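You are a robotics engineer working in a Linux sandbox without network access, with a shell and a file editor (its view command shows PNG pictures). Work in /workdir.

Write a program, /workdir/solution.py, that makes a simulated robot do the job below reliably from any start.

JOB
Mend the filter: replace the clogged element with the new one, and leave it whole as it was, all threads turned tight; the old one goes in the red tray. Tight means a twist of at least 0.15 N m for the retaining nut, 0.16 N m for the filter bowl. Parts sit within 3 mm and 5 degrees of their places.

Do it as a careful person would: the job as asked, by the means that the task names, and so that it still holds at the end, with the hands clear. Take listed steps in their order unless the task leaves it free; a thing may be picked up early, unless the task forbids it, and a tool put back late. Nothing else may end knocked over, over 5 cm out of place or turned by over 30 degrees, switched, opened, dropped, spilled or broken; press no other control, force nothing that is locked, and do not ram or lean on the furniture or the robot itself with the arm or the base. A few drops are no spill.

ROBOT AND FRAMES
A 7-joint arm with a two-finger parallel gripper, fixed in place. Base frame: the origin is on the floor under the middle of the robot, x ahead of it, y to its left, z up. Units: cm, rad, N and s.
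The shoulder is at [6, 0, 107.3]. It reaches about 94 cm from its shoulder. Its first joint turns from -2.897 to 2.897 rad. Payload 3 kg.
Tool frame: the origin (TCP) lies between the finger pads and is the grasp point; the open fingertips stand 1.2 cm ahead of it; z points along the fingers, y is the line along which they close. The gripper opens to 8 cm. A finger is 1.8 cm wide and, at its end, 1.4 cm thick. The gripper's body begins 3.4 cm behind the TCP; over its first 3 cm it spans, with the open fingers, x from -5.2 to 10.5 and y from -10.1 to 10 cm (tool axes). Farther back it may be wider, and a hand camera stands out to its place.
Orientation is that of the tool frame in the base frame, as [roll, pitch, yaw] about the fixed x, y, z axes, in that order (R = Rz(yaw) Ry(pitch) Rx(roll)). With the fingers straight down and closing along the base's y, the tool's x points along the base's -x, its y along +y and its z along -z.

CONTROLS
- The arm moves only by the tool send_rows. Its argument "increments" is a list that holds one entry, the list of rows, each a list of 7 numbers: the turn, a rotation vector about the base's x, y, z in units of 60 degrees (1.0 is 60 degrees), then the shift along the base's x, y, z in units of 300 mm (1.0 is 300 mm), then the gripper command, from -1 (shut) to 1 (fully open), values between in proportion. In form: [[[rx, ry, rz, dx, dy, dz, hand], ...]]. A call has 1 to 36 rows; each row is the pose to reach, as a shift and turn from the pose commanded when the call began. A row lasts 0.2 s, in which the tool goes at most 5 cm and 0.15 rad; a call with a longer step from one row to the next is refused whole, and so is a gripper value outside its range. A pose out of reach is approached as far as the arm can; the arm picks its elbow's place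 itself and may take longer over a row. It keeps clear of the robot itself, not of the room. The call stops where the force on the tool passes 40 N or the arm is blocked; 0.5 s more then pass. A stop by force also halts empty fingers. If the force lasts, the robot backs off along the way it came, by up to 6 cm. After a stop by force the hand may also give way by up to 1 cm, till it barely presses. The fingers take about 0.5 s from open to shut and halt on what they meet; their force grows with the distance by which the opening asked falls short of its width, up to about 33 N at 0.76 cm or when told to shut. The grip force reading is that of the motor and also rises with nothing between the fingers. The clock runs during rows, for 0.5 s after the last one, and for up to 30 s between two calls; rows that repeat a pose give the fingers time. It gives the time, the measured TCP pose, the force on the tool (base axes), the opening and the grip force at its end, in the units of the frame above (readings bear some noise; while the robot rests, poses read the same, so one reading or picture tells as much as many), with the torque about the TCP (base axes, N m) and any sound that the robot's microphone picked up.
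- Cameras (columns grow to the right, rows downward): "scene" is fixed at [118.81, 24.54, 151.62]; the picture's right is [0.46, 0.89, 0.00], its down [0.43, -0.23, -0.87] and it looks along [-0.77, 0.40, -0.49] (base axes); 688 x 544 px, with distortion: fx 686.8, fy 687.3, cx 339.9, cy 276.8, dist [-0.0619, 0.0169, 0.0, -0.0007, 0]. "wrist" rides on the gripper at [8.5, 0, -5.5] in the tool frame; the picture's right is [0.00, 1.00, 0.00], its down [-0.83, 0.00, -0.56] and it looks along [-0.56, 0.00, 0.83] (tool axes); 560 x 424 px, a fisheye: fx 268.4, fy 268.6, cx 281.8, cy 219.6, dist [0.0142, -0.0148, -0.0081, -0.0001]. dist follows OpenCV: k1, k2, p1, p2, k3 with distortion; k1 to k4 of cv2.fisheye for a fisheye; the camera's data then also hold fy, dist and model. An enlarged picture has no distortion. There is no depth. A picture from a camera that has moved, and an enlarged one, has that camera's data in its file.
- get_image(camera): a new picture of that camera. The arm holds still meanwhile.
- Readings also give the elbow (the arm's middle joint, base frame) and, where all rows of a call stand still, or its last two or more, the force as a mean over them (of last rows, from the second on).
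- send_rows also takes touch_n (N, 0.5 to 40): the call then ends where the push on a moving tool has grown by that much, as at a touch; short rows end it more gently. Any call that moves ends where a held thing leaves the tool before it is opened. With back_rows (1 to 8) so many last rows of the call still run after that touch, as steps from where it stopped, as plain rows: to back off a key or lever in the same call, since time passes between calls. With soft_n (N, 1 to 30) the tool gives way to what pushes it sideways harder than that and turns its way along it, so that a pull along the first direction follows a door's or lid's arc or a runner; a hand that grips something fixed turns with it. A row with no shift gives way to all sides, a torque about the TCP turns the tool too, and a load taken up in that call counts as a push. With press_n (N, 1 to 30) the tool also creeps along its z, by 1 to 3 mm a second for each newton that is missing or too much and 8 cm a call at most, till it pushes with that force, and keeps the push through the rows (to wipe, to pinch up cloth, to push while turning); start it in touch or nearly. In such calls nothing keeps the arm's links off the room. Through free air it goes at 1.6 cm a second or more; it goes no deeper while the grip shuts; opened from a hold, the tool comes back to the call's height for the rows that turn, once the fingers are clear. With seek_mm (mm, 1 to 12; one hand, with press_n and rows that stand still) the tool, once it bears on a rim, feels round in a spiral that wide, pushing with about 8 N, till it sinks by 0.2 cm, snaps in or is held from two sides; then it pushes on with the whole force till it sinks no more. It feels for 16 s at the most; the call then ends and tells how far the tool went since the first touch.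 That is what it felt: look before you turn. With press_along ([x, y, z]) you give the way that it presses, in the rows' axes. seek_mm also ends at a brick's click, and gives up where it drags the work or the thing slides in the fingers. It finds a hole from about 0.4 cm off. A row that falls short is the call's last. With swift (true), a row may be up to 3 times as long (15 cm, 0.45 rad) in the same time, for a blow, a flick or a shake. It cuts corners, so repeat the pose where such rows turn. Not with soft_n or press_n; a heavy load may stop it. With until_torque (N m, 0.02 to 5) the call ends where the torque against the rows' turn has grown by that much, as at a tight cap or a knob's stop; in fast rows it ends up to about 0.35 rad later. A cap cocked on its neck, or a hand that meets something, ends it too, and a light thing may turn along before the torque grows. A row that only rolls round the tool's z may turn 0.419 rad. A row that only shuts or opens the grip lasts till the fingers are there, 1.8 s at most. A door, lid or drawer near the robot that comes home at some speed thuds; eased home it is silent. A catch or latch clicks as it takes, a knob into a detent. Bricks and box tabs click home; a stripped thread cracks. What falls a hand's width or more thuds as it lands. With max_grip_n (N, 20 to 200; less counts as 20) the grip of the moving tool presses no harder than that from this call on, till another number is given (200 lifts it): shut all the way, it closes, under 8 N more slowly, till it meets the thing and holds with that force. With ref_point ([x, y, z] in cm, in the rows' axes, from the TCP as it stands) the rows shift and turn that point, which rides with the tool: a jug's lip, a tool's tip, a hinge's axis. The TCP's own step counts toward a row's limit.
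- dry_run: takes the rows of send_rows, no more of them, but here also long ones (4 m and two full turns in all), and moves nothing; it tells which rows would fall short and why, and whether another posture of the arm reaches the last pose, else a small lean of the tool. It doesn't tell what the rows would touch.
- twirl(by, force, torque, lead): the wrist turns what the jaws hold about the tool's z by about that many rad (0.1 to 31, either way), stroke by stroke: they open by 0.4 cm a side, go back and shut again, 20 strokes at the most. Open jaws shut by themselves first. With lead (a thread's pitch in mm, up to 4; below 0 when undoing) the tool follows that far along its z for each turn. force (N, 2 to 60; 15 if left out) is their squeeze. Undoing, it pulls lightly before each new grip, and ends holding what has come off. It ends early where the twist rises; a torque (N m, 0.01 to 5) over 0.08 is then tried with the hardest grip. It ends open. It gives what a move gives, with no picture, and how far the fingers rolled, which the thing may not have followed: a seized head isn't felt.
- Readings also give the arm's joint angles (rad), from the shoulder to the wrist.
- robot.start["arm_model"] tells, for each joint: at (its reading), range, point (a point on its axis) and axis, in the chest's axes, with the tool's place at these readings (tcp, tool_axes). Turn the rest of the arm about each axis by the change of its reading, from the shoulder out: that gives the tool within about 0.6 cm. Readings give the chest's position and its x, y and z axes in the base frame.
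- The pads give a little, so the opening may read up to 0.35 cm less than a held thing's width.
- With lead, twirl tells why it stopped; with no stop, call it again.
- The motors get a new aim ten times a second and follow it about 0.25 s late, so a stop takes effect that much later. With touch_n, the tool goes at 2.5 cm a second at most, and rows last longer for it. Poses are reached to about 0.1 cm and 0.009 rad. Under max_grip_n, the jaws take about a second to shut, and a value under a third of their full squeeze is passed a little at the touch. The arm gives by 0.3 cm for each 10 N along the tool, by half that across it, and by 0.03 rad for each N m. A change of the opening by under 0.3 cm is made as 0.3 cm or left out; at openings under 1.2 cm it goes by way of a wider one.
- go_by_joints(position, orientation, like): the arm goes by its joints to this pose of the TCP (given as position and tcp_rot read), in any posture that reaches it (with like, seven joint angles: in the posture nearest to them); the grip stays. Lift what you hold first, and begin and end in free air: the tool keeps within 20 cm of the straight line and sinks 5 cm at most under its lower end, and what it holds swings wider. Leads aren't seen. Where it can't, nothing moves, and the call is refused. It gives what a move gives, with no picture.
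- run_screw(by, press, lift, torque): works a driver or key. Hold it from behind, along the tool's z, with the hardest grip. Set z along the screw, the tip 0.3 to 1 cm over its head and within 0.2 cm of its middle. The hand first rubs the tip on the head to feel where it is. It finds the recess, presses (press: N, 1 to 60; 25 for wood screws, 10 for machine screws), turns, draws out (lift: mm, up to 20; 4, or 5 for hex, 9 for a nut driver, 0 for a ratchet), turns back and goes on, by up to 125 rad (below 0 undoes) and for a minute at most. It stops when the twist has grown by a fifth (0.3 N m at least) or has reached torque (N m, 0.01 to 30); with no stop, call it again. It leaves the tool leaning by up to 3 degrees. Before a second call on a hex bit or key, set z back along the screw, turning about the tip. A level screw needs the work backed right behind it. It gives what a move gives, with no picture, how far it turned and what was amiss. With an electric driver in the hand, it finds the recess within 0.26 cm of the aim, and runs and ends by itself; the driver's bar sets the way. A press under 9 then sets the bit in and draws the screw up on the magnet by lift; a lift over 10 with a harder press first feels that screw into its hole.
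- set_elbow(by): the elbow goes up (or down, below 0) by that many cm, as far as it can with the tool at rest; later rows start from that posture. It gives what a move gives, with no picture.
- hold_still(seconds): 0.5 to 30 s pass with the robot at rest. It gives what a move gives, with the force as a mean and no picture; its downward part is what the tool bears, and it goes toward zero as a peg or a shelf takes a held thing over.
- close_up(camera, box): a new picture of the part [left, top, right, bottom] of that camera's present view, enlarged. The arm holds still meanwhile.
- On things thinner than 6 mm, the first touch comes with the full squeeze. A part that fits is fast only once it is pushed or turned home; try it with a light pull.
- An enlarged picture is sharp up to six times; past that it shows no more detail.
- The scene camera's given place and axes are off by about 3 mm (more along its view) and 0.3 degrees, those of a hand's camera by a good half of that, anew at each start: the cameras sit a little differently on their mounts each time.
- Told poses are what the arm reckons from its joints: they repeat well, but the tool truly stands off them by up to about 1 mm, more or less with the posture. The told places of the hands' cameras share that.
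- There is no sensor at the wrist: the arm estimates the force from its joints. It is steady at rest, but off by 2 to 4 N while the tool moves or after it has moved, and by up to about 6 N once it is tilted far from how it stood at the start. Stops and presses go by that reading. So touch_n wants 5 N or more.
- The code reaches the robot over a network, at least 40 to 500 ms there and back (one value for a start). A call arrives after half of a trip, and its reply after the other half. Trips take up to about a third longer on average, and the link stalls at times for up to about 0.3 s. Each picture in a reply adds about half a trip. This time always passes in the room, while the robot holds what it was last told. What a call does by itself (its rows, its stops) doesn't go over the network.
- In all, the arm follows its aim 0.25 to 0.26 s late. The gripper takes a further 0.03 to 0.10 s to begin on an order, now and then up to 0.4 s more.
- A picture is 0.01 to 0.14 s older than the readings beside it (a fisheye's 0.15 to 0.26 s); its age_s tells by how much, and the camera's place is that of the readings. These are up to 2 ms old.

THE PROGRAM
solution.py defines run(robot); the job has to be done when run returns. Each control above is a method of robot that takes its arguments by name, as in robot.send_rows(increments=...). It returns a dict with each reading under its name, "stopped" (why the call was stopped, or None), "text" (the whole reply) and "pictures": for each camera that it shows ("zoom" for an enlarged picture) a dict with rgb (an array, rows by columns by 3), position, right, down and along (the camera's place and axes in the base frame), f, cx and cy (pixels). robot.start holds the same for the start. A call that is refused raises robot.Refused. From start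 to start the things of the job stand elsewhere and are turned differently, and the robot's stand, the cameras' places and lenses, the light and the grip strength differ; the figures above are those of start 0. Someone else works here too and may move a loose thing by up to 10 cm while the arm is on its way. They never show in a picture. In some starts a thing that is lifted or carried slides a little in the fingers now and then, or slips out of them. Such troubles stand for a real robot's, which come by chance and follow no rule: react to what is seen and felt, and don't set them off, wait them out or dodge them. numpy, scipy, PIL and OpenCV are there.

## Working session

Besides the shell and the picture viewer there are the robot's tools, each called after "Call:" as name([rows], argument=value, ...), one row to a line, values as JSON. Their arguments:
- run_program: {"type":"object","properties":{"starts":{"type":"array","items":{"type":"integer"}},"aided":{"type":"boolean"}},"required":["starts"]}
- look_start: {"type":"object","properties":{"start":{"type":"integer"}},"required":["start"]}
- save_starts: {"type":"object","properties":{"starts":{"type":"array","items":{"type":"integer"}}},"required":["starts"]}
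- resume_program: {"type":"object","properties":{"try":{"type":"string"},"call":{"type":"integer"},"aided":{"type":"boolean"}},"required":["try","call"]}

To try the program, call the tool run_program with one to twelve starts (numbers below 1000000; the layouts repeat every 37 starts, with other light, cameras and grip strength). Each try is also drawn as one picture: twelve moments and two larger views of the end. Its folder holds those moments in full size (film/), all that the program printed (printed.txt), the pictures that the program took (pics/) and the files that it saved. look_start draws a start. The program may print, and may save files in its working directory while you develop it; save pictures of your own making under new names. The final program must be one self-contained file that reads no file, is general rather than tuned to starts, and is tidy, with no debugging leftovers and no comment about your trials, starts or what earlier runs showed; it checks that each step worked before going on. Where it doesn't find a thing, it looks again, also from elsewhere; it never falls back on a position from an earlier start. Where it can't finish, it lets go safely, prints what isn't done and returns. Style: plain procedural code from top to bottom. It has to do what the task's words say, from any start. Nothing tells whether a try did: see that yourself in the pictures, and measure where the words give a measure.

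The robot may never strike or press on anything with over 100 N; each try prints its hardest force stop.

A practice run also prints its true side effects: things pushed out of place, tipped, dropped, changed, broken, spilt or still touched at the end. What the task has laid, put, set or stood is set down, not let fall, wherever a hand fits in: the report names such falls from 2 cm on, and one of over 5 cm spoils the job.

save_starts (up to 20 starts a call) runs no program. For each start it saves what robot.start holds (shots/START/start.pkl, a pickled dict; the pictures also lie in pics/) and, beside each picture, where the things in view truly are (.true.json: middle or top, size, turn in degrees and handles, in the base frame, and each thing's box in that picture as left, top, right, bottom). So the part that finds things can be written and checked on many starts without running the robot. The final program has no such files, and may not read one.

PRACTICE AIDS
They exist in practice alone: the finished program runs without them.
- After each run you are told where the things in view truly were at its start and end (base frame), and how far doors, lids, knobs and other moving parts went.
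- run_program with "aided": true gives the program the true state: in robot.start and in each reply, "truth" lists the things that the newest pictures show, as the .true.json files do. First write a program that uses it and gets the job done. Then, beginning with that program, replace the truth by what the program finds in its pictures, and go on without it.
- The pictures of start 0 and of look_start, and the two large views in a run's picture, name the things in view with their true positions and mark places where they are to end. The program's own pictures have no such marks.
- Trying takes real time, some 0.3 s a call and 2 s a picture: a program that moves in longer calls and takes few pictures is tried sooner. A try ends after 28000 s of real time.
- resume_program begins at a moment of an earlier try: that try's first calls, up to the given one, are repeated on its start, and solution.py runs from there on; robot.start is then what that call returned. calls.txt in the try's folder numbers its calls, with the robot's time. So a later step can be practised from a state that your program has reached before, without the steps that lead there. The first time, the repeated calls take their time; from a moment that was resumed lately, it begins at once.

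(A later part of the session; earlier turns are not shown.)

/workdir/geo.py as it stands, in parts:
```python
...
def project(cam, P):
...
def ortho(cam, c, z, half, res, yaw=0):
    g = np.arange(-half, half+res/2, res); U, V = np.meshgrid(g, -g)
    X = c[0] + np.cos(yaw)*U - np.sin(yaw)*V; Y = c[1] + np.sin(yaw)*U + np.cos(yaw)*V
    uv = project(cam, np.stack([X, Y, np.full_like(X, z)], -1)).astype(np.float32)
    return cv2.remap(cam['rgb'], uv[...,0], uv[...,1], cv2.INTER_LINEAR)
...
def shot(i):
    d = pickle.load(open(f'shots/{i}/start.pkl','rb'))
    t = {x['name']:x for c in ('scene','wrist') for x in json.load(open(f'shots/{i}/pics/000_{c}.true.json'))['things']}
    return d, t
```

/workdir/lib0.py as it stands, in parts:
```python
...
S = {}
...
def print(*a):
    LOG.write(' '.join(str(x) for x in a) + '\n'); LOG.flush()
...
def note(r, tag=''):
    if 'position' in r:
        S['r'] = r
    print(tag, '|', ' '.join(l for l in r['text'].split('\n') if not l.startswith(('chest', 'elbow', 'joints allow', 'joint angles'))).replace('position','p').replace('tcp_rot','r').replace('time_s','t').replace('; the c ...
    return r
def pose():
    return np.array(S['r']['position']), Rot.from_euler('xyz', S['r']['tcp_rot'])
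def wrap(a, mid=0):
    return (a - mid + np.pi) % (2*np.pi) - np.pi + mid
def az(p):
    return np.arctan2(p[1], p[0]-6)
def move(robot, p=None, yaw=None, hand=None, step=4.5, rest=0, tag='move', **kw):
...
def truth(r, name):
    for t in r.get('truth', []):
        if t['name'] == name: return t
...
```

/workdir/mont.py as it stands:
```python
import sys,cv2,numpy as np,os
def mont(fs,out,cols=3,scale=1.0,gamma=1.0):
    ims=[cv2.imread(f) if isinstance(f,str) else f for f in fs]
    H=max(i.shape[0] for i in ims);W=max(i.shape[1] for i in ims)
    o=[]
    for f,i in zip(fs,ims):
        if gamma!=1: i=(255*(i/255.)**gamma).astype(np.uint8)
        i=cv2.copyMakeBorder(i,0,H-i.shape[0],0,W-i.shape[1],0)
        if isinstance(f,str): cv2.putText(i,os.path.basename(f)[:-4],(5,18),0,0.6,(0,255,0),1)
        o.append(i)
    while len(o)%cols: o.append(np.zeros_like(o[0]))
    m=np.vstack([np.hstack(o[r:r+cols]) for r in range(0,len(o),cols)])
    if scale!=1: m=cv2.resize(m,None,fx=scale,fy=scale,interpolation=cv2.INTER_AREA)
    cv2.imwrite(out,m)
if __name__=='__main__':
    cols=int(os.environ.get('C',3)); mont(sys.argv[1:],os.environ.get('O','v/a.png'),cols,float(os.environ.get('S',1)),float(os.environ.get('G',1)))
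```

```bash
cd /workdir; cat > body.py <<'EOF'
def run(robot):
    S['r'] = robot.start; S['hand'] = 1
    b = truth(robot.start, 'filter bowl'); c = np.array(b['centre'])[:2]
    def J(): print('   q', S['r']['joint angles'], S['r']['elbow'], S['r']['time_s'])
    J()
    p, R = pose()
    a0 = az(p); a1 = az(c); sh = np.array([6, 0])
    u = lambda a: np.array([np.cos(a), np.sin(a)])
    def go(pos, yaw, like, tag):
        try:
            note(robot.go_by_joints(position=[float(v) for v in pos], orientation=[np.pi, 0, float(yaw)], like=[float(v) for v in like]), tag); J(); return True
        except robot.Refused as e:
            print('REFUSED', tag, e); return False
    q = list(S['r']['joint angles'])
    if c[1] > 75:
        for k in range(4):
            note(robot.set_elbow(by=2), 'elbow'); J()
    elif c[0] > 22:
        go(p, np.pi, [a0, q[1], 0, q[3], 0, q[5], a0], 'same')
    else:
        go(p, a0 + np.pi, [a0, q[1], 0, q[3], 0, q[5], 0], 'same radial')
    go([*(sh + 55*u(a0)), 112], a0 + np.pi, [a0, 0, 0, 2, 0, 1.2, 0], 'out')
    go([*(sh + 60*u(a1)), 110], a1 + np.pi, [a1, 0.1, 0, 1.9, 0, 1.2, 0], 'round')
    r = min(np.linalg.norm(c - sh), 75)
    for z, qs in ((104, (1.4, 0, -1.4, -2.8)), (93, (-2.8, -1.4, 0, 1.4))):
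        if z < 100: r = min(np.linalg.norm(c - sh), 78)
        for q in qs:
            go([*(sh + r*u(a1)), z], a1 + np.pi - q, [a1, 0.6, 0, 1.3, 0, 1.2, q], 'view')
            robot.get_image(camera='wrist')
    note(robot.set_elbow(by=-3), 'elbow'); J()
    note(robot.set_elbow(by=5), 'elbow'); J()
    robot.get_image(camera='scene')
    robot.close_up(camera='scene', box=[244,150,544,400])
EOF
cat lib0.py body.py > solution.py
```

```text
(no output)
```

Call:
run_program(starts=[6,27,36], aided=true)

```text
start 6: the program ran to its end; ended at 11 s after 26 calls; force stops 0; side effects: none; picture: runs/013_start6/film.png
truly, at the start (base frame, cm): new element middle [39.8, 68.8, 76.6], turned 131.0 degrees; retaining nut middle [19.7, 78.0, 83.3], turned 0.0 degrees; filter bowl middle [19.7, 78.0, 82.7], turned 0.0 degrees; clogged element middle [19.7, 78.0, 79.8], turned 0.0 degrees; red tray top [4.7, 80.0, 74.4], turned 180.0 degrees
truly, at the end (base frame, cm): new element middle [39.8, 68.8, 76.6], turned 131.0 degrees; retaining nut middle [19.7, 78.0, 83.3], turned 0.0 degrees; filter bowl middle [19.7, 78.0, 82.7], turned 0.0 degrees; clogged element middle [19.7, 78.0, 79.8], turned 0.0 degrees; red tray top [4.7, 80.0, 74.4], turned 180.0 degrees

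start 27: the program ran to its end; ended at 6 s after 23 calls; force stops 0; side effects: none; picture: runs/013_start27/film.png
truly, at the start (base frame, cm): new element middle [16.7, 81.6, 76.6], turned -158.0 degrees; retaining nut middle [24.7, 68.0, 83.3], turned 0.0 degrees; filter bowl middle [24.7, 68.0, 82.7], turned 0.0 degrees; clogged element middle [24.7, 68.0, 79.8], turned 0.0 degrees; red tray top [9.7, 70.0, 74.4], turned -180.0 degrees; lens clip middle [-11.5, 57.0, 74.9], turned 0.0 degrees; lens clip middle [-5.5, 57.0, 74.9], turned 0.0 degrees
truly, at the end (base frame, cm): new element middle [16.7, 81.6, 76.6], turned -158.0 degrees; retaining nut middle [24.7, 68.0, 83.3], turned 0.0 degrees; filter bowl middle [24.7, 68.0, 82.7], turned 0.0 degrees; clogged element middle [24.7, 68.0, 79.8], turned 0.0 degrees; red tray top [9.7, 70.0, 74.4], turned -180.0 degrees; lens clip middle [-11.5, 57.0, 74.9], turned 0.0 degrees; lens clip middle [-5.5, 57.0, 74.9], turned 0.0 degrees

start 36: the program ran to its end; ended at 6 s after 23 calls; force stops 0; side effects: none; picture: runs/013_start36/film.png
truly, at the start (base frame, cm): new element middle [33.4, 61.0, 76.6], turned 52.0 degrees; retaining nut middle [19.7, 68.0, 83.3], turned 0.0 degrees; filter bowl middle [19.7, 68.0, 82.7], turned 0.0 degrees; clogged element middle [19.7, 68.0, 79.8], turned 0.0 degrees; red tray top [4.7, 70.0, 74.4], turned 180.0 degrees
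truly, at the end (base frame, cm): new element middle [33.4, 61.0, 76.6], turned 52.0 degrees; retaining nut middle [19.7, 68.0, 83.3], turned 0.0 degrees; filter bowl middle [19.7, 68.0, 82.7], turned 0.0 degrees; clogged element middle [19.7, 68.0, 79.8], turned 0.0 degrees; red tray top [4.7, 70.0, 74.4], turned 180.0 degrees
```

```bash
cd /workdir; for s in 6 27 36; do echo == $s; sed -E 's/ force:.*finger_force: [0-9.]+//' runs/013_start$s/log.txt | grep -vE "^view" | cut -c1-160; done
```

```text
== 6
   q [0.995, -0.693, 0.883, 2.196, 0.52, 1.452, 1.679] [-8.08, -10.11, 135.01] 0.0
elbow | t: 1.1 p: [-17.21, 36.98, 116.63] r: [-3.138, 0.002, 3.14] q7 1.775
   q [1.157, -0.588, 0.785, 2.208, 0.408, 1.395, 1.775] [-4.4, -9.29, 136.8] 1.1
elbow | t: 2.2 p: [-17.26, 36.96, 116.64] r: [-3.138, 0.002, 3.14] q7 1.773
   q [1.155, -0.588, 0.785, 2.208, 0.41, 1.395, 1.773] [-4.51, -9.3, 136.8] 2.2
elbow | t: 3.2 p: [-17.26, 36.96, 116.63] r: [-3.138, 0.002, 3.14] q7 1.773
   q [1.155, -0.588, 0.785, 2.208, 0.41, 1.395, 1.773] [-4.51, -9.3, 136.8] 3.2
elbow | t: 4.2 p: [-17.26, 36.96, 116.63] r: [-3.138, 0.002, 3.14] q7 1.773
   q [1.155, -0.588, 0.785, 2.208, 0.41, 1.395, 1.773] [-4.51, -9.3, 136.8] 4.2
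REFUSED out it found no way there; nothing moved
REFUSED round it found no way there; nothing moved
REFUSED view it found no way there; nothing moved
REFUSED view it found no way there; nothing moved
REFUSED view it found no way there; nothing moved
REFUSED view 7.338521404127246 is not a number from -6.98132 to 6.98132
REFUSED view 7.338521404127246 is not a number from -6.98132 to 6.98132
REFUSED view it found no way there; nothing moved
REFUSED view it found no way there; nothing moved
REFUSED view it found no way there; nothing moved
elbow | t: 9.4 p: [-17.31, 36.96, 116.63] r: [-3.138, 0.002, 3.14] q7 1.649
   q [0.948, -0.728, 0.906, 2.192, 0.553, 1.473, 1.649] [-9.31, -10.19, 134.31] 9.4
elbow | t: 10.7 p: [-17.29, 36.96, 116.66] r: [-3.138, 0.002, 3.14] out of reach, approached as far as the arm can: row 1 q7 1.77
   q [1.145, -0.595, 0.792, 2.206, 0.417, 1.398, 1.77] [-4.69, -9.31, 136.69] 10.7
== 27
   q [0.976, -0.742, 0.995, 2.278, 0.616, 1.372, 1.684] [-9.82, -11.09, 133.59] 0.0
REFUSED same it found no way there; nothing moved
REFUSED out it found no way there; nothing moved
REFUSED round it found no way there; nothing moved
REFUSED view it found no way there; nothing moved
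REFUSED view it found no way there; nothing moved
REFUSED view it found no way there; nothing moved
REFUSED view 7.244022769478783 is not a number from -6.98132 to 6.98132
REFUSED view 7.244022769478783 is not a number from -6.98132 to 6.98132
REFUSED view it found no way there; nothing moved
REFUSED view it found no way there; nothing moved
REFUSED view it found no way there; nothing moved
elbow | t: 4.7 p: [-20.0, 35.82, 111.91] r: [-3.142, 0.0, -3.14] q7 1.59
   q [0.857, -0.876, 1.042, 2.262, 0.731, 1.461, 1.59] [-13.5, -11.71, 130.7] 4.7
elbow | t: 5.9 p: [-19.99, 35.84, 111.9] r: [-3.142, 0.0, -3.141] q7 1.745
   q [1.063, -0.665, 0.946, 2.286, 0.543, 1.323, 1.745] [-7.5, -10.39, 135.19] 5.9
== 36
   q [0.969, -0.726, 0.836, 2.238, 0.518, 1.459, 1.595] [-8.6, -10.39, 134.59] 0.0
REFUSED same radial it found no way there; nothing moved
REFUSED out it found no way there; nothing moved
REFUSED round it found no way there; nothing moved
REFUSED view it found no way there; nothing moved
REFUSED view it found no way there; nothing moved
REFUSED view it found no way there; nothing moved
REFUSED view 7.313579794108619 is not a number from -6.98132 to 6.98132
REFUSED view 7.313579794108619 is not a number from -6.98132 to 6.98132
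REFUSED view it found no way there; nothing moved
REFUSED view it found no way there; nothing moved
REFUSED view it found no way there; nothing moved
elbow | t: 4.7 p: [-13.83, 37.23, 116.71] r: [3.141, 0.0, 3.141] q7 1.497
   q [0.824, -0.843, 0.902, 2.224, 0.627, 1.534, 1.497] [-12.5, -10.42, 132.09] 4.7
elbow | t: 5.8 p: [-13.84, 37.24, 116.72] r: [3.141, 0.0, 3.141] out of reach, approached as far as the arm can: row 1 q7 1.59
   q [0.958, -0.733, 0.841, 2.236, 0.525, 1.463, 1.59] [-8.81, -10.4, 134.52] 5.8
```

```bash
cd /workdir; C=3 S=0.8 python3 mont.py shots/36/pics/000_wrist.png shots/1/pics/000_scene.png shots/21/pics/000_scene.png shots/34/pics/000_scene.png shots/25/pics/000_scene.png shots/0/pics/000_wrist.png; cut -c1-400 runs/012_start6/log.txt | sed -n 5,10p
```

```text
move | t: 3.7 p: [-24.86, 49.1, 110.02] r: [-3.14, -0.002, 3.14] force: [1.2, -1.1, -0.3] ft_torque: [0.22, 0.06, 0.03] opening: 7.99 finger_force: 0.0 q7 1.548
   q [0.264, -0.908, 1.433, 1.831, 0.901, 1.518, 1.548] [-19.49, 1.61, 127.59]
move | t: 6.8 p: [-11.17, 54.51, 110.06] r: [3.135, 0.002, -1.911] force: [0.0, -1.5, 0.2] ft_torque: [0.16, -0.09, 0.01] opening: 7.99 finger_force: 0.1 out of reach, approached as far as the arm can: row 10 (row 10: the arm would meet the robot's body; short by 1.5 cm and 0.122 rad) q7 -0.058
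   q [-0.038, -1.189, 1.283, 1.84, 1.127, 1.724, -0.058] [-22.09, 8.99, 121.29]
move | t: 7.7 p: [-11.19, 54.49, 110.06] r: [3.136, 0.002, -1.913] force: [0.0, -1.4, 0.1] ft_torque: [0.14, -0.11, 0.03] opening: 7.99 finger_force: 0.0 out of reach, approached as far as the arm can: row 1 (row 1: the arm would meet the robot's body; short by 3.9 cm and 0.017 rad) q7 -0.056
   q [-0.038, -1.189, 1.283, 1.84, 1.126, 1.724, -0.056] [-22.09, 8.99, 121.29]
```

View /workdir/v/a.png

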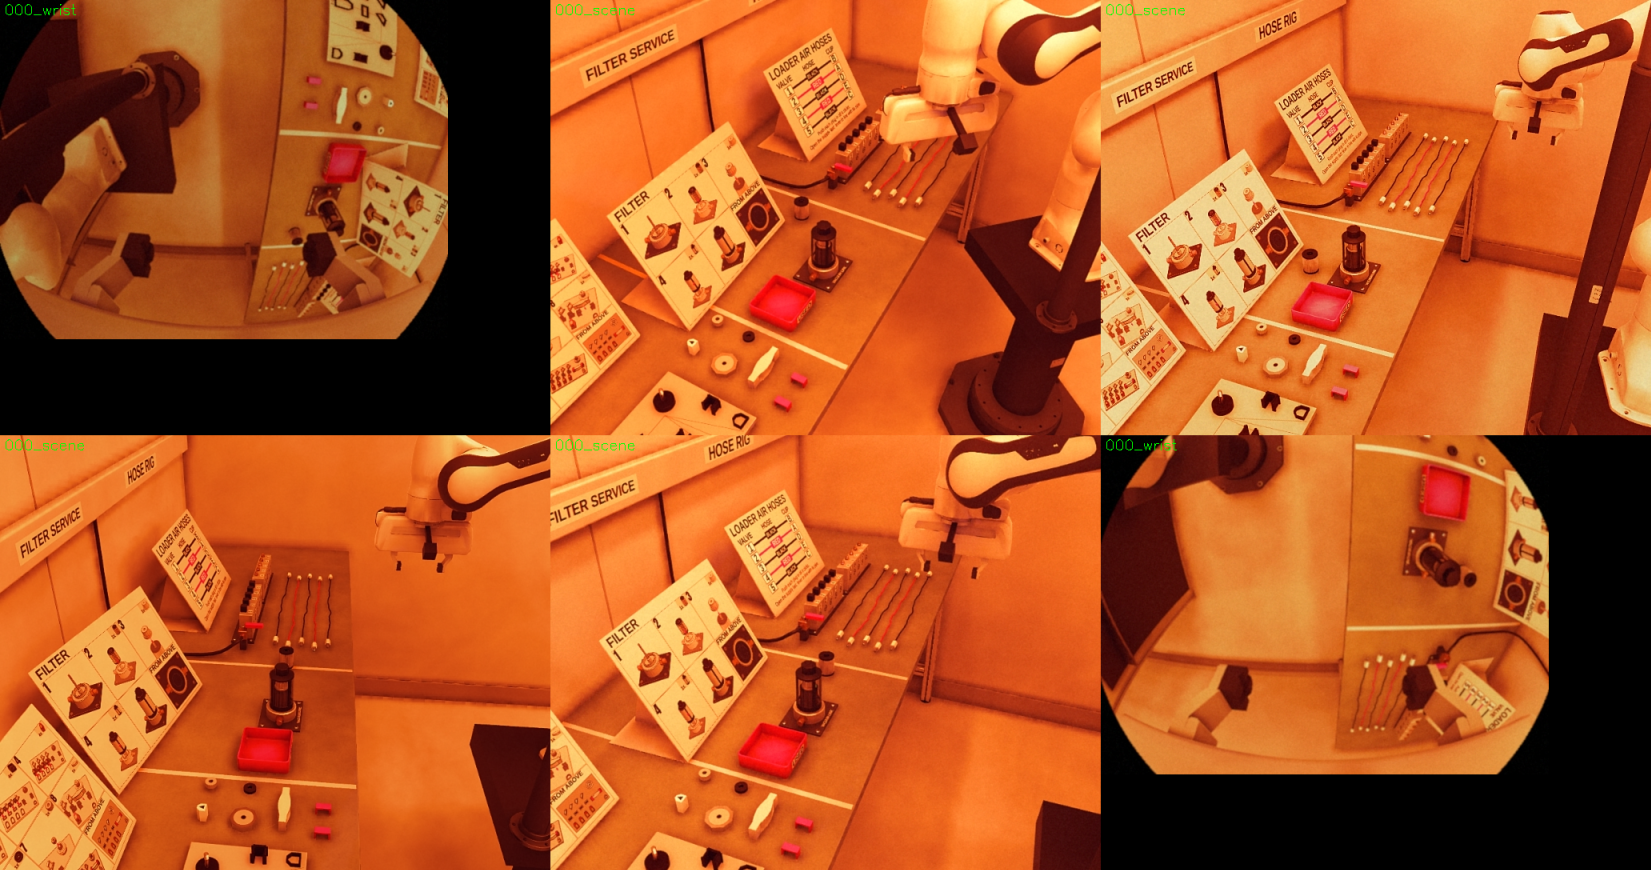

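```bash
cd /workdir; cat > /tmp/m.py <<'EOF'
import sys; sys.path.insert(0,'/workdir')
from geo import *; from mont import mont
o=[]
for i in (36,6,27,7,2,1,3,11):
    d,t=shot(i); im=ortho(d['pictures']['wrist'],(0,0),74,40,0.2)[...,::-1].copy()
    im=(255*(im/255.)**0.6).astype(np.uint8)
    P=lambda x,y:(int((x+40)/0.2),int((40-y)/0.2))
    cv2.circle(im,P(6,0),4,(0,255,0),1); cv2.circle(im,P(0,0),3,(255,255,0),1)
    m=d['arm_model']['point']
    for a,b in zip(m[1:],m[2:]): cv2.line(im,P(*a[:2]),P(*b[:2]),(0,255,0),1)
    cv2.putText(im,str(i),(5,20),0,0.7,(255,255,255),2); o.append(im)
mont(o,'v/a.png',4)
EOF
python3 /tmp/m.py
```

```text
(no output)
```

View /workdir/v/a.png

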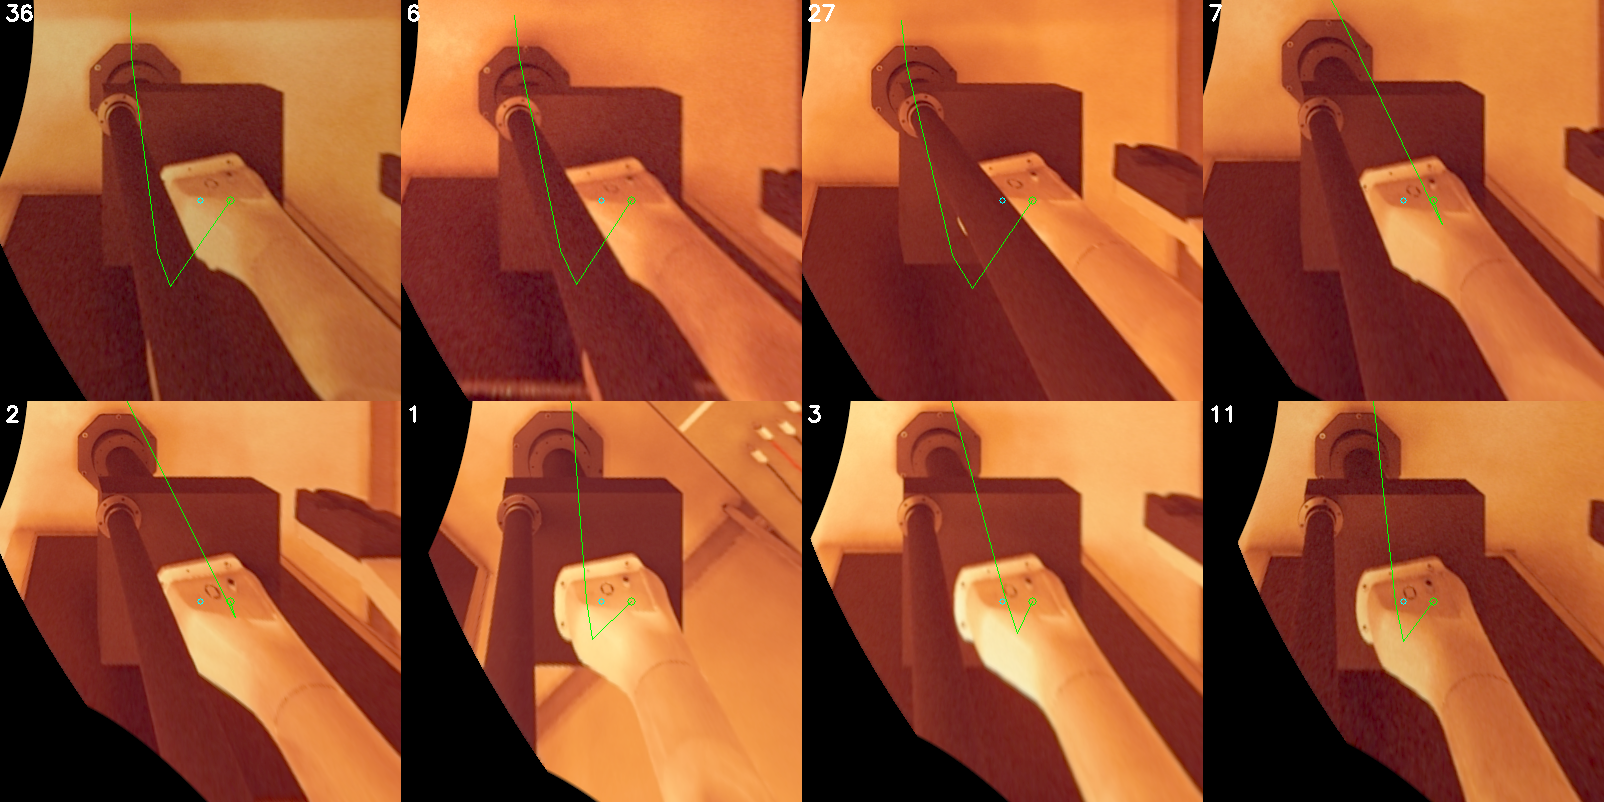

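```bash
cd /workdir; python3 - <<'EOF'
s=open('body.py').read()
a=s.index("    if c[1] > 75:"); b=s.index("    r = min(np.linalg.norm(c - sh), 75)")
s=s[:a]+'''    for k in range(5):
        if go([*(sh + 60*u(a1)), 110], wrap(a1 + np.pi), [a1, 0.1, 0, 1.9, 0, 1.2, 0], 'round'): break
        move(robot, pose()[0] + [0, 0, 4], step=2); J()
'''+s[b:]
s=s.replace("a1 + np.pi - q,","wrap(a1 + np.pi - q),")
open('body.py','w').write(s)
EOF
cat lib0.py body.py > solution.py
```

```text
(no output)
```

Call:
run_program(starts=[6,27,36], aided=true)

```text
start 6: the program ran to its end; ended at 13 s after 30 calls; force stops 0; side effects: none; picture: runs/014_start6/film.png
truly, at the start (base frame, cm): new element middle [39.8, 68.8, 76.6], turned 131.0 degrees; retaining nut middle [19.7, 78.0, 83.3], turned 0.0 degrees; filter bowl middle [19.7, 78.0, 82.7], turned 0.0 degrees; clogged element middle [19.7, 78.0, 79.8], turned 0.0 degrees; red tray top [4.7, 80.0, 74.4], turned 180.0 degrees
truly, at the end (base frame, cm): new element middle [39.8, 68.8, 76.6], turned 131.0 degrees; retaining nut middle [19.7, 78.0, 83.3], turned 0.0 degrees; filter bowl middle [19.7, 78.0, 82.7], turned 0.0 degrees; clogged element middle [19.7, 78.0, 79.8], turned 0.0 degrees; red tray top [4.7, 80.0, 74.4], turned 180.0 degrees

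start 27: the program ran to its end; ended at 12 s after 30 calls; force stops 0; side effects: none; picture: runs/014_start27/film.png
truly, at the start (base frame, cm): new element middle [16.7, 81.6, 76.6], turned -158.0 degrees; retaining nut middle [24.7, 68.0, 83.3], turned 0.0 degrees; filter bowl middle [24.7, 68.0, 82.7], turned 0.0 degrees; clogged element middle [24.7, 68.0, 79.8], turned 0.0 degrees; red tray top [9.7, 70.0, 74.4], turned -180.0 degrees; lens clip middle [-11.5, 57.0, 74.9], turned 0.0 degrees; lens clip middle [-5.5, 57.0, 74.9], turned 0.0 degrees
truly, at the end (base frame, cm): new element middle [16.7, 81.6, 76.6], turned -158.0 degrees; retaining nut middle [24.7, 68.0, 83.3], turned 0.0 degrees; filter bowl middle [24.7, 68.0, 82.7], turned 0.0 degrees; clogged element middle [24.7, 68.0, 79.8], turned 0.0 degrees; red tray top [9.7, 70.0, 74.4], turned -180.0 degrees

start 36: the program ran to its end; ended at 11 s after 30 calls; force stops 0; side effects: none; picture: runs/014_start36/film.png
truly, at the start (base frame, cm): new element middle [33.4, 61.0, 76.6], turned 52.0 degrees; retaining nut middle [19.7, 68.0, 83.3], turned 0.0 degrees; filter bowl middle [19.7, 68.0, 82.7], turned 0.0 degrees; clogged element middle [19.7, 68.0, 79.8], turned 0.0 degrees; red tray top [4.7, 70.0, 74.4], turned 180.0 degrees
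truly, at the end (base frame, cm): new element middle [33.4, 61.0, 76.6], turned 52.0 degrees; retaining nut middle [19.7, 68.0, 83.3], turned 0.0 degrees; filter bowl middle [19.7, 68.0, 82.7], turned 0.0 degrees; clogged element middle [19.7, 68.0, 79.8], turned 0.0 degrees; red tray top [4.7, 70.0, 74.4], turned 180.0 degrees
```

```bash
cd /workdir; for s in 6 27 36; do echo == $s; sed -E 's/ force:.*finger_force: [0-9.]+//' runs/014_start$s/log.txt | grep -vE "^view" | cut -c1-200; done
```

```text
== 6
   q [0.995, -0.693, 0.883, 2.196, 0.52, 1.452, 1.679] [-8.08, -10.11, 135.01] 0.0
REFUSED round it found no way there; nothing moved
move | t: 1.2 p: [-17.29, 36.94, 120.63] r: [3.142, 0.002, 3.14] q7 1.689
   q [0.986, -0.684, 0.846, 2.1, 0.492, 1.539, 1.689] [-7.79, -9.7, 135.2] 1.2
REFUSED round it found no way there; nothing moved
move | t: 3.3 p: [-17.26, 36.92, 124.64] r: [3.142, 0.0, 3.14] q7 1.382
   q [0.492, -1.08, 0.894, 1.937, 0.822, 1.925, 1.382] [-19.49, -6.29, 126.79] 3.3
REFUSED round it found no way there; nothing moved
move | t: 4.3 p: [-17.27, 36.92, 124.61] r: [3.142, 0.0, 3.14] out of reach, approached as far as the arm can: row 1 (row 1: the arm would meet the robot's body; short by 2.0 cm and 0.0 rad) q7 1.382
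   q [0.492, -1.079, 0.894, 1.937, 0.822, 1.925, 1.382] [-19.41, -6.31, 126.81] 4.3
REFUSED round it found no way there; nothing moved
move | t: 5.4 p: [-17.27, 36.92, 124.62] r: [3.142, 0.0, 3.14] out of reach, approached as far as the arm can: row 1 (row 1: the arm would meet the robot's body; short by 1.3 cm and 0.0 rad) q7 1.382
   q [0.492, -1.079, 0.894, 1.937, 0.822, 1.925, 1.382] [-19.41, -6.31, 126.81] 5.4
REFUSED round it found no way there; nothing moved
move | t: 6.4 p: [-17.27, 36.92, 124.61] r: [3.142, 0.0, 3.14] out of reach, approached as far as the arm can: row 1 (row 1: the arm would meet the robot's body; short by 2.0 cm and 0.0 rad) q7 1.382
   q [0.492, -1.079, 0.894, 1.937, 0.822, 1.925, 1.382] [-19.41, -6.31, 126.81] 6.4
REFUSED view it found no way there; nothing moved
REFUSED view it found no way there; nothing moved
REFUSED view it found no way there; nothing moved
REFUSED view it found no way there; nothing moved
REFUSED view it found no way there; nothing moved
REFUSED view it found no way there; nothing moved
REFUSED view it found no way there; nothing moved
REFUSED view it found no way there; nothing moved
elbow | t: 11.1 p: [-17.32, 36.92, 124.61] r: [3.142, 0.0, 3.14] q7 1.29
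   q [0.36, -1.22, 0.857, 1.918, 0.929, 2.049, 1.29] [-22.21, -3.9, 123.21] 11.1
elbow | t: 12.2 p: [-17.28, 36.94, 124.63] r: [-3.14, 0.0, 3.14] q7 1.381
   q [0.487, -1.082, 0.894, 1.936, 0.826, 1.929, 1.381] [-19.49, -6.19, 126.69] 12.2
== 27
   q [0.976, -0.742, 0.995, 2.278, 0.616, 1.372, 1.684] [-9.82, -11.09, 133.59] 0.0
REFUSED round it found no way there; nothing moved
move | t: 1.1 p: [-20.04, 35.82, 115.9] r: [-3.142, 0.0, -3.141] q7 1.698
   q [0.976, -0.742, 0.942, 2.194, 0.581, 1.463, 1.698] [-9.51, -11.0, 133.91] 1.1
REFUSED round it found no way there; nothing moved
move | t: 2.4 p: [-20.0, 35.8, 119.94] r: [-3.142, 0.0, -3.141] q7 1.71
   q [0.965, -0.728, 0.902, 2.096, 0.55, 1.552, 1.71] [-9.12, -10.38, 134.3] 2.4
REFUSED round it found no way there; nothing moved
move | t: 3.6 p: [-20.02, 35.78, 123.89] r: [-3.142, 0.0, -3.141] q7 1.728
   q [0.951, -0.702, 0.873, 1.99, 0.518, 1.637, 1.728] [-8.59, -9.6, 134.89] 3.6
REFUSED round it found no way there; nothing moved
move | t: 4.7 p: [-20.0, 35.79, 124.12] r: [-3.142, 0.0, -3.141] out of reach, approached as far as the arm can: row 1 (row 1: the arm would meet the robot's body; short by 1.8 cm and 0.0 rad) q7 1.73
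   q [0.949, -0.7, 0.873, 1.983, 0.517, 1.644, 1.73] [-8.59, -9.6, 134.89] 4.7
REFUSED round it found no way there; nothing moved
move | t: 5.7 p: [-20.0, 35.79, 124.12] r: [-3.142, 0.0, -3.141] out of reach, approached as far as the arm can: row 1 (row 1: the arm would meet the robot's body; short by 2.0 cm and 0.0 rad) q7 1.73
   q [0.949, -0.7, 0.873, 1.983, 0.517, 1.642, 1.73] [-8.59, -9.6, 134.89] 5.7
REFUSED view it found no way there; nothing moved
REFUSED view it found no way there; nothing moved
REFUSED view it found no way there; nothing moved
REFUSED view it found no way there; nothing moved
REFUSED view it found no way there; nothing moved
REFUSED view it found no way there; nothing moved
REFUSED view it found no way there; nothing moved
REFUSED view it found no way there; nothing moved
elbow | t: 9.9 p: [-19.99, 35.8, 124.12] r: [-3.142, 0.0, -3.141] q7 1.628
   q [0.798, -0.826, 0.915, 1.967, 0.628, 1.723, 1.628] [-12.5, -9.58, 132.38] 9.9
elbow | t: 11.1 p: [-20.02, 35.8, 124.17] r: [-3.142, 0.0, -3.141] out of reach, approached as far as the arm can: row 1 q7 1.726
   q [0.944, -0.702, 0.874, 1.981, 0.52, 1.646, 1.726] [-8.71, -9.51, 134.91] 11.1
== 36
   q [0.969, -0.726, 0.836, 2.238, 0.518, 1.459, 1.595] [-8.6, -10.39, 134.59] 0.0
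REFUSED round it found no way there; nothing moved
move | t: 1.2 p: [-13.87, 37.22, 120.77] r: [3.14, 0.0, 3.141] q7 1.59
   q [0.929, -0.735, 0.813, 2.136, 0.508, 1.56, 1.59] [-8.87, -10.0, 134.61] 1.2
REFUSED round it found no way there; nothing moved
move | t: 2.4 p: [-13.86, 37.22, 123.13] r: [3.141, 0.0, 3.141] out of reach, approached as far as the arm can: row 2 (row 2: the arm would meet the robot's body; short by 1.6 cm and 0.0 rad) q7 1.599
   q [0.92, -0.717, 0.796, 2.07, 0.49, 1.614, 1.599] [-8.71, -9.5, 134.91] 2.4
REFUSED round it found no way there; nothing moved
move | t: 3.6 p: [-13.86, 37.23, 123.12] r: [3.141, 0.0, 3.141] out of reach, approached as far as the arm can: row 1 (row 1: the arm would meet the robot's body; short by 2.0 cm and 0.0 rad) q7 1.599
   q [0.92, -0.717, 0.798, 2.07, 0.49, 1.613, 1.599] [-8.71, -9.5, 134.91] 3.6
REFUSED round it found no way there; nothing moved
move | t: 4.5 p: [-13.86, 37.23, 123.12] r: [3.141, 0.0, 3.141] out of reach, approached as far as the arm can: row 1 (row 1: the arm would meet the robot's body; short by 2.0 cm and 0.0 rad) q7 1.599
   q [0.92, -0.717, 0.798, 2.07, 0.49, 1.613, 1.599] [-8.71, -9.5, 134.91] 4.5
REFUSED round it found no way there; nothing moved
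move | t: 5.5 p: [-13.86, 37.23, 123.12] r: [3.141, 0.0, 3.141] out of reach, approached as far as the arm can: row 1 (row 1: the arm would meet the robot's body; short by 2.0 cm and 0.0 rad) q7 1.599
   q [0.92, -0.717, 0.798, 2.07, 0.49, 1.613, 1.599] [-8.71, -9.5, 134.91] 5.5
REFUSED view it found no way there; nothing moved
REFUSED view it found no way there; nothing moved
REFUSED view it found no way there; nothing moved
REFUSED view it found no way there; nothing moved
REFUSED view it found no way there; nothing moved
REFUSED view it found no way there; nothing moved
REFUSED view it found no way there; nothing moved
REFUSED view it found no way there; nothing moved
elbow | t: 9.8 p: [-13.88, 37.24, 123.12] r: [3.141, 0.0, 3.141] q7 1.464
   q [0.712, -0.874, 0.867, 2.051, 0.632, 1.716, 1.464] [-13.9, -8.8, 131.71] 9.8
elbow | t: 10.9 p: [-13.86, 37.24, 123.11] r: [3.141, 0.0, 3.141] out of reach, approached as far as the arm can: row 1 q7 1.559
   q [0.853, -0.763, 0.824, 2.065, 0.534, 1.641, 1.559] [-10.22, -9.38, 134.0] 10.9
```

```bash
cd /workdir; cp body.py body_survey.py; cat > body.py <<'EOF'
def run(robot):
    import time
    S['r'] = robot.start; S['hand'] = 1
    p, R = pose()
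    goal = np.array([20, 55, 108.])
    for dyaw in (0, 1.0, -0.3):
      for dz in (-12, -6, 0, 5):
        line = ''
        for dx in (-6, 0, 8, 16):
            for dy in (-8, 0, 10):
                rows = [[0, 0, dyaw / 1.047, dx/30, dy/30, dz/30, 1], [0, 0, dyaw / 1.047, *((goal - p)/30), 1]]
                t = robot.dry_run(increments=[[[float(v) for v in r] for r in rows]])['text']
                line += ' ' + ('OK' if 'every row' in t else t[18:24].replace('row ','r'))
                if dx == 8 and dy == 0 and dz == -6: print(t)
            line += ' |'
        print(dyaw, dz, line)
EOF
cat lib0.py body.py > solution.py; python3 - <<'EOF'
from geo import *
from mont import mont
o=[]
for i in (21,34,1):
    d,t=shot(i); c=d['pictures']['scene']; im=c['rgb'][...,::-1].copy()
    for z in range(74,170,10):
        u=project(c,[[-16,17,z]])[0]; cv2.circle(im,tuple(int(v) for v in u),3,(0,255,0),1); cv2.putText(im,str(z),(int(u[0])-40,int(u[1])),0,0.4,(0,255,0))
    o.append(im)
mont(o[:2],'v/a.png',2)
EOF
```

```text
(no output)
```

Call:
run_program(starts=[6,27,36])

```text
start 6: the program ran to its end; ended at 26 s after 144 calls; force stops 0; side effects: none; picture: runs/015_start6/film.png
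truly, at the start (base frame, cm): new element middle [39.8, 68.8, 76.6], turned 131.0 degrees; retaining nut middle [19.7, 78.0, 83.3], turned 0.0 degrees; filter bowl middle [19.7, 78.0, 82.7], turned 0.0 degrees; clogged element middle [19.7, 78.0, 79.8], turned 0.0 degrees; red tray top [4.7, 80.0, 74.4], turned 180.0 degrees
truly, at the end (base frame, cm): new element middle [39.8, 68.8, 76.6], turned 131.0 degrees; retaining nut middle [19.7, 78.0, 83.3], turned 0.0 degrees; filter bowl middle [19.7, 78.0, 82.7], turned 0.0 degrees; clogged element middle [19.7, 78.0, 79.8], turned 0.0 degrees; red tray top [4.7, 80.0, 74.4], turned 180.0 degrees

start 27: the program ran to its end; ended at 22 s after 144 calls; force stops 0; side effects: none; picture: runs/015_start27/film.png
truly, at the start (base frame, cm): new element middle [16.7, 81.6, 76.6], turned -158.0 degrees; retaining nut middle [24.7, 68.0, 83.3], turned 0.0 degrees; filter bowl middle [24.7, 68.0, 82.7], turned 0.0 degrees; clogged element middle [24.7, 68.0, 79.8], turned 0.0 degrees; red tray top [9.7, 70.0, 74.4], turned -180.0 degrees; lens clip middle [-11.5, 57.0, 74.9], turned 0.0 degrees; lens clip middle [-5.5, 57.0, 74.9], turned 0.0 degrees
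truly, at the end (base frame, cm): new element middle [16.7, 81.6, 76.6], turned -158.0 degrees; retaining nut middle [24.7, 68.0, 83.3], turned 0.0 degrees; filter bowl middle [24.7, 68.0, 82.7], turned 0.0 degrees; clogged element middle [24.7, 68.0, 79.8], turned 0.0 degrees; red tray top [9.7, 70.0, 74.4], turned -180.0 degrees; lens clip middle [-11.5, 57.0, 74.9], turned 0.0 degrees; lens clip middle [-5.5, 57.0, 74.9], turned 0.0 degrees

start 36: the program ran to its end; ended at 22 s after 144 calls; force stops 0; side effects: none; picture: runs/015_start36/film.png
truly, at the start (base frame, cm): new element middle [33.4, 61.0, 76.6], turned 52.0 degrees; retaining nut middle [19.7, 68.0, 83.3], turned 0.0 degrees; filter bowl middle [19.7, 68.0, 82.7], turned 0.0 degrees; clogged element middle [19.7, 68.0, 79.8], turned 0.0 degrees; red tray top [4.7, 70.0, 74.4], turned 180.0 degrees
truly, at the end (base frame, cm): new element middle [33.4, 61.0, 76.6], turned 52.0 degrees; retaining nut middle [19.7, 68.0, 83.3], turned 0.0 degrees; filter bowl middle [19.7, 68.0, 82.7], turned 0.0 degrees; clogged element middle [19.7, 68.0, 79.8], turned 0.0 degrees; red tray top [4.7, 70.0, 74.4], turned 180.0 degrees
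```

```bash
cd /workdir; for s in 6 27 36; do echo == $s; cut -c1-260 runs/015_start$s/log.txt; done
```

```text
== 6
0 -12  r2  r2  r2  | r1, r2  r2  | r1, r2  r2  | r1, r1, r2  |
would fall short: row 2 (row 2: the arm would meet the robot's body; short by 32.0 cm and 0.0 rad; another posture of the arm reaches the last pose)
0 -6  r2  r2  r2  | r1, r2  r2  | r1, r2  r2  | r2  r1, r2  |
0 0  r2  r2  r2  | r1, r2  r2  | r1, r2  r2  | r1, r1, r1, |
0 5  r1, r2  r2  | r1, r2  r2  | r1, r2  r2  | r1, r1, r1, |
1.0 -12  r2  r2  r2  | r1, r2  r2  | r1, r2  r2  | r1, r1, r2  |
would fall short: row 2 (row 2: the arm would meet the robot's body; short by 31.9 cm and 0.0 rad; another posture of the arm reaches the last pose)
1.0 -6  r2  r2  r2  | r1, r2  r2  | r1, r2  r2  | r1, r1, r2  |
1.0 0  r2  r2  r2  | r1, r2  r2  | r1, r2  r2  | r1, r1, r1, |
1.0 5  r1, r2  r2  | r1, r2  r2  | r1, r2  r2  | r1, r1, r1, |
-0.3 -12  r2  r2  r2  | r1, r2  r2  | r1, r2  r2  | r2  r1, r2  |
would fall short: row 2 (row 2: the arm would meet the robot's body; short by 32.0 cm and 0.0 rad; another posture of the arm reaches the last pose)
-0.3 -6  r2  r2  r2  | r1, r2  r2  | r1, r2  r2  | r2  r1, r2  |
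-0.3 0  r2  r2  r2  | r1, r2  r2  | r1, r2  r2  | r1, r1, r1, |
-0.3 5  r1, r2  r2  | r1, r2  r2  | r1, r2  r2  | r1, r1, r1, |
== 27
0 -12  r2  r2  r2  | r1, r2  r2  | r1, r2  r2  | r1, r2  r2  |
would fall short: row 2 (row 2: the arm would meet the robot's body; short by 31.5 cm and 0.0 rad; another posture of the arm reaches the last pose)
0 -6  r2  r2  r2  | r1, r2  r2  | r1, r2  r2  | r1, r1, r2  |
0 0  r2  r2  r2  | r1, r2  r2  | r1, r2  r2  | r1, r1, r1, |
0 5  r2  r2  r2  | r1, r2  r2  | r1, r2  r2  | r1, r1, r1, |
1.0 -12  r2  r2  r2  | r1, r2  r2  | r1, r2  r2  | r1, r2  r1, |
would fall short: row 2 (row 2: the arm would meet the robot's body; short by 31.5 cm and 0.0 rad; another posture of the arm reaches the last pose)
1.0 -6  r2  r2  r2  | r1, r2  r2  | r1, r2  r2  | r1, r1, r1, |
1.0 0  r2  r2  r2  | r1, r2  r2  | r1, r2  r2  | r1, r1, r1, |
1.0 5  r2  r2  r2  | r1, r2  r2  | r1, r2  r2  | r1, r1, r1, |
-0.3 -12  r2  r2  r2  | r1, r2  r2  | r1, r2  r2  | r1, r2  r2  |
would fall short: row 2 (row 2: the arm would meet the robot's body; short by 31.2 cm and 0.0 rad; another posture of the arm reaches the last pose)
-0.3 -6  r2  r2  r2  | r1, r2  r2  | r1, r2  r2  | r1, r1, r2  |
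-0.3 0  r2  r2  r2  | r1, r2  r2  | r1, r2  r2  | r1, r1, r2  |
-0.3 5  r2  r2  r2  | r1, r2  r2  | r1, r2  r2  | r1, r1, r1, |
== 36
0 -12  r1, r2  r2  | r1, r2  r2  | r1, r2  r2  | r1, r1, r2  |
would fall short: row 2 (row 2: the arm would meet the robot's body; short by 31.5 cm and 0.0 rad; another posture of the arm reaches the last pose)
0 -6  r1, r2  r2  | r1, r2  r2  | r1, r2  r2  | r1, r1, r1, |
0 0  r1, r2  r2  | r1, r2  r2  | r1, r1, r2  | r1, r1, r1, |
0 5  r1, r2  r2  | r1, r2  r2  | r1, r1, r1, | r1, r1, r1, |
1.0 -12  r1, r2  r2  | r1, r2  r2  | r1, r2  r2  | r1, r1, r1, |
would fall short: row 2 (row 2: the arm would meet the robot's body; short by 31.5 cm and 0.0 rad; another posture of the arm reaches the last pose)
1.0 -6  r1, r2  r2  | r1, r2  r2  | r1, r2  r2  | r1, r1, r1, |
1.0 0  r1, r2  r2  | r1, r2  r2  | r1, r1, r2  | r1, r1, r1, |
1.0 5  r1, r2  r2  | r1, r2  r2  | r1, r1, r1, | r1, r1, r1, |
-0.3 -12  r1, r2  r2  | r1, r2  r2  | r1, r2  r2  | r1, r1, r1, |
would fall short: row 2 (row 2: the arm would meet the robot's body; short by 31.5 cm and 0.0 rad; another posture of the arm reaches the last pose)
-0.3 -6  r1, r2  r2  | r1, r2  r2  | r1, r2  r2  | r1, r1, r1, |
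-0.3 0  r1, r2  r2  | r1, r2  r2  | r1, r1, r2  | r1, r1, r1, |
-0.3 5  r1, r2  r2  | r1, r2  r2  | r1, r1, r1, | r1, r1, r1, |
```

View /workdir/v/a.png

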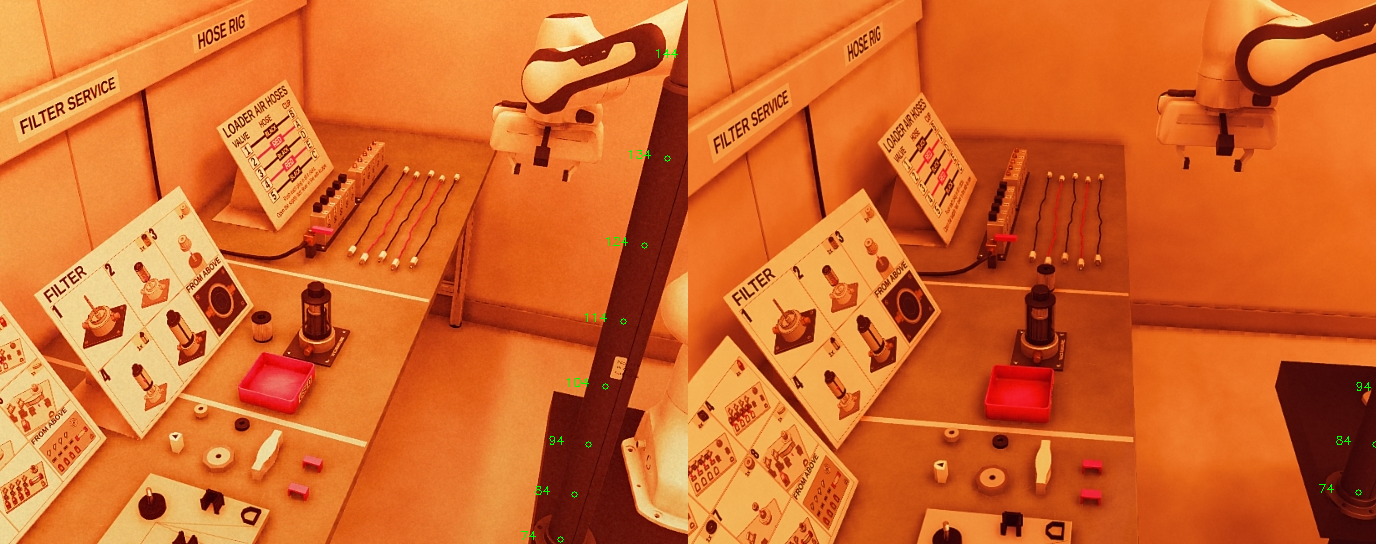

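```bash
cd /workdir; python3 - <<'EOF'
s=open('body_survey.py').read()
a=s.index("    for k in range(5):"); b=s.index("    r = min(np.linalg.norm(c - sh), 75)")
s=s[:a]+'''    if not go([*(sh + 60*u(a1)), 110], wrap(a1 + np.pi), [a1, 0.1, 0, 1.9, 0, 1.2, 0], 'round'):
        r0 = np.linalg.norm(p[:2] - sh); b = a0 + 0.5
        q[0] += 0.5
        go([*(sh + r0*u(b)), p[2]], wrap(np.pi + 0.5), q, 'away')
        go([*(sh + r0*u(b)), p[2]], wrap(b + np.pi), [b, -0.5, 0, 2.3, 0, 1.3, 0], 'planar')
        go([*(sh + 14*u(b)), 135], wrap(b + np.pi), [b, -1.1, 0, 2.1, 0, 2.1, 0], 'fold')
        go([*(sh + 14*u(a1)), 135], wrap(a1 + np.pi), [a1, -1.1, 0, 2.1, 0, 2.1, 0], 'swing')
        go([*(sh + 60*u(a1)), 110], wrap(a1 + np.pi), [a1, 0.1, 0, 1.9, 0, 1.2, 0], 'round')
'''+s[b:]
open('body.py','w').write(s)
EOF
cat lib0.py body.py > solution.py
```

```text
(no output)
```

Call:
run_program(starts=[6,27,36], aided=true)

```text
start 6: the program ran to its end; ended at 38 s after 26 calls; force stops 0; side effects: none; picture: runs/016_start6/film.png
truly, at the start (base frame, cm): new element middle [39.8, 68.8, 76.6], turned 131.0 degrees; retaining nut middle [19.7, 78.0, 83.3], turned 0.0 degrees; filter bowl middle [19.7, 78.0, 82.7], turned 0.0 degrees; clogged element middle [19.7, 78.0, 79.8], turned 0.0 degrees; red tray top [4.7, 80.0, 74.4], turned 180.0 degrees
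truly, at the end (base frame, cm): new element middle [39.8, 68.8, 76.6], turned 131.0 degrees; retaining nut middle [19.7, 78.0, 83.3], turned 0.0 degrees; filter bowl middle [19.7, 78.0, 82.7], turned 0.0 degrees; clogged element middle [19.7, 78.0, 79.8], turned 0.0 degrees; red tray top [4.7, 80.0, 74.4], turned 180.0 degrees; waste tray middle [4.7, 80.0, 75.7], turned 0.0 degrees; clamp ring middle [-6.0, 82.0, 74.4], turned 180.0 degrees; leaflet middle [9.0, 107.9, 87.3], turned -16.0 degrees; rotor nut middle [-6.0, 90.0, 74.8], turned 0.0 degrees; long scan lens middle [-11.5, 74.5, 75.3], turned 0.0 degrees; air supply lever middle [51.2, 89.0, 81.7], turned to 0.0 degrees (shut 0.0, open 90.0); lens clip middle [-10.5, 67.0, 74.9], turned 0.0 degrees; hose plug middle [53.3, 79.2, 74.7], turned -88.0 degrees; polygon mirror middle [-14.5, 82.0, 74.6], turned 0.0 degrees; hose plug middle [53.3, 71.4, 74.7], turned -88.0 degrees; beam sensor middle [-14.5, 90.0, 75.5], turned 0.0 degrees
truly, parts that move: air supply lever turns from 0 (shut) to 90 (open) degrees: 0 at the start, 0 to 0 on the way, 0 at the end

start 27: the program ran to its end; ended at 13 s after 26 calls; force stops 0; side effects: none; picture: runs/016_start27/film.png
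truly, at the start (base frame, cm): new element middle [16.7, 81.6, 76.6], turned -158.0 degrees; retaining nut middle [24.7, 68.0, 83.3], turned 0.0 degrees; filter bowl middle [24.7, 68.0, 82.7], turned 0.0 degrees; clogged element middle [24.7, 68.0, 79.8], turned 0.0 degrees; red tray top [9.7, 70.0, 74.4], turned -180.0 degrees; lens clip middle [-11.5, 57.0, 74.9], turned 0.0 degrees; lens clip middle [-5.5, 57.0, 74.9], turned 0.0 degrees
truly, at the end (base frame, cm): new element middle [16.7, 81.6, 76.6], turned -158.0 degrees; retaining nut middle [24.7, 68.0, 83.3], turned 0.0 degrees; filter bowl middle [24.7, 68.0, 82.7], turned 0.0 degrees; clogged element middle [24.7, 68.0, 79.8], turned 0.0 degrees; red tray top [9.7, 70.0, 74.4], turned -180.0 degrees

start 36: the program ran to its end; ended at 36 s after 26 calls; force stops 0; side effects: none; picture: runs/016_start36/film.png
truly, at the start (base frame, cm): new element middle [33.4, 61.0, 76.6], turned 52.0 degrees; retaining nut middle [19.7, 68.0, 83.3], turned 0.0 degrees; filter bowl middle [19.7, 68.0, 82.7], turned 0.0 degrees; clogged element middle [19.7, 68.0, 79.8], turned 0.0 degrees; red tray top [4.7, 70.0, 74.4], turned 180.0 degrees
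truly, at the end (base frame, cm): new element middle [33.4, 61.0, 76.6], turned 52.0 degrees; retaining nut middle [19.7, 68.0, 83.3], turned 0.0 degrees; filter bowl middle [19.7, 68.0, 82.7], turned 0.0 degrees; clogged element middle [19.7, 68.0, 79.8], turned 0.0 degrees; red tray top [4.7, 70.0, 74.4], turned 180.0 degrees; waste tray middle [4.7, 70.0, 75.7], turned 0.0 degrees; leaflet middle [20.2, 93.7, 87.3], turned 20.0 degrees; air supply lever middle [51.2, 79.0, 81.7], turned to 0.0 degrees (shut 0.0, open 90.0); long scan lens middle [-11.5, 64.5, 75.3], turned 0.0 degrees; lens clip middle [-10.5, 57.0, 74.9], turned 0.0 degrees; hose plug middle [53.3, 69.2, 74.7], turned -88.0 degrees; hose plug middle [53.3, 61.4, 74.7], turned -88.0 degrees; hose plug middle [55.7, 65.3, 74.7], turned -88.0 degrees; hose plug middle [55.7, 73.1, 74.7], turned -88.0 degrees; lens clip middle [-16.5, 57.0, 74.9], turned 0.0 degrees; hose plug middle [55.7, 57.5, 74.7], turned -88.0 degrees
truly, parts that move: air supply lever turns from 0 (shut) to 90 (open) degrees: 0 at the start, 0 to 0 on the way, 0 at the end
```

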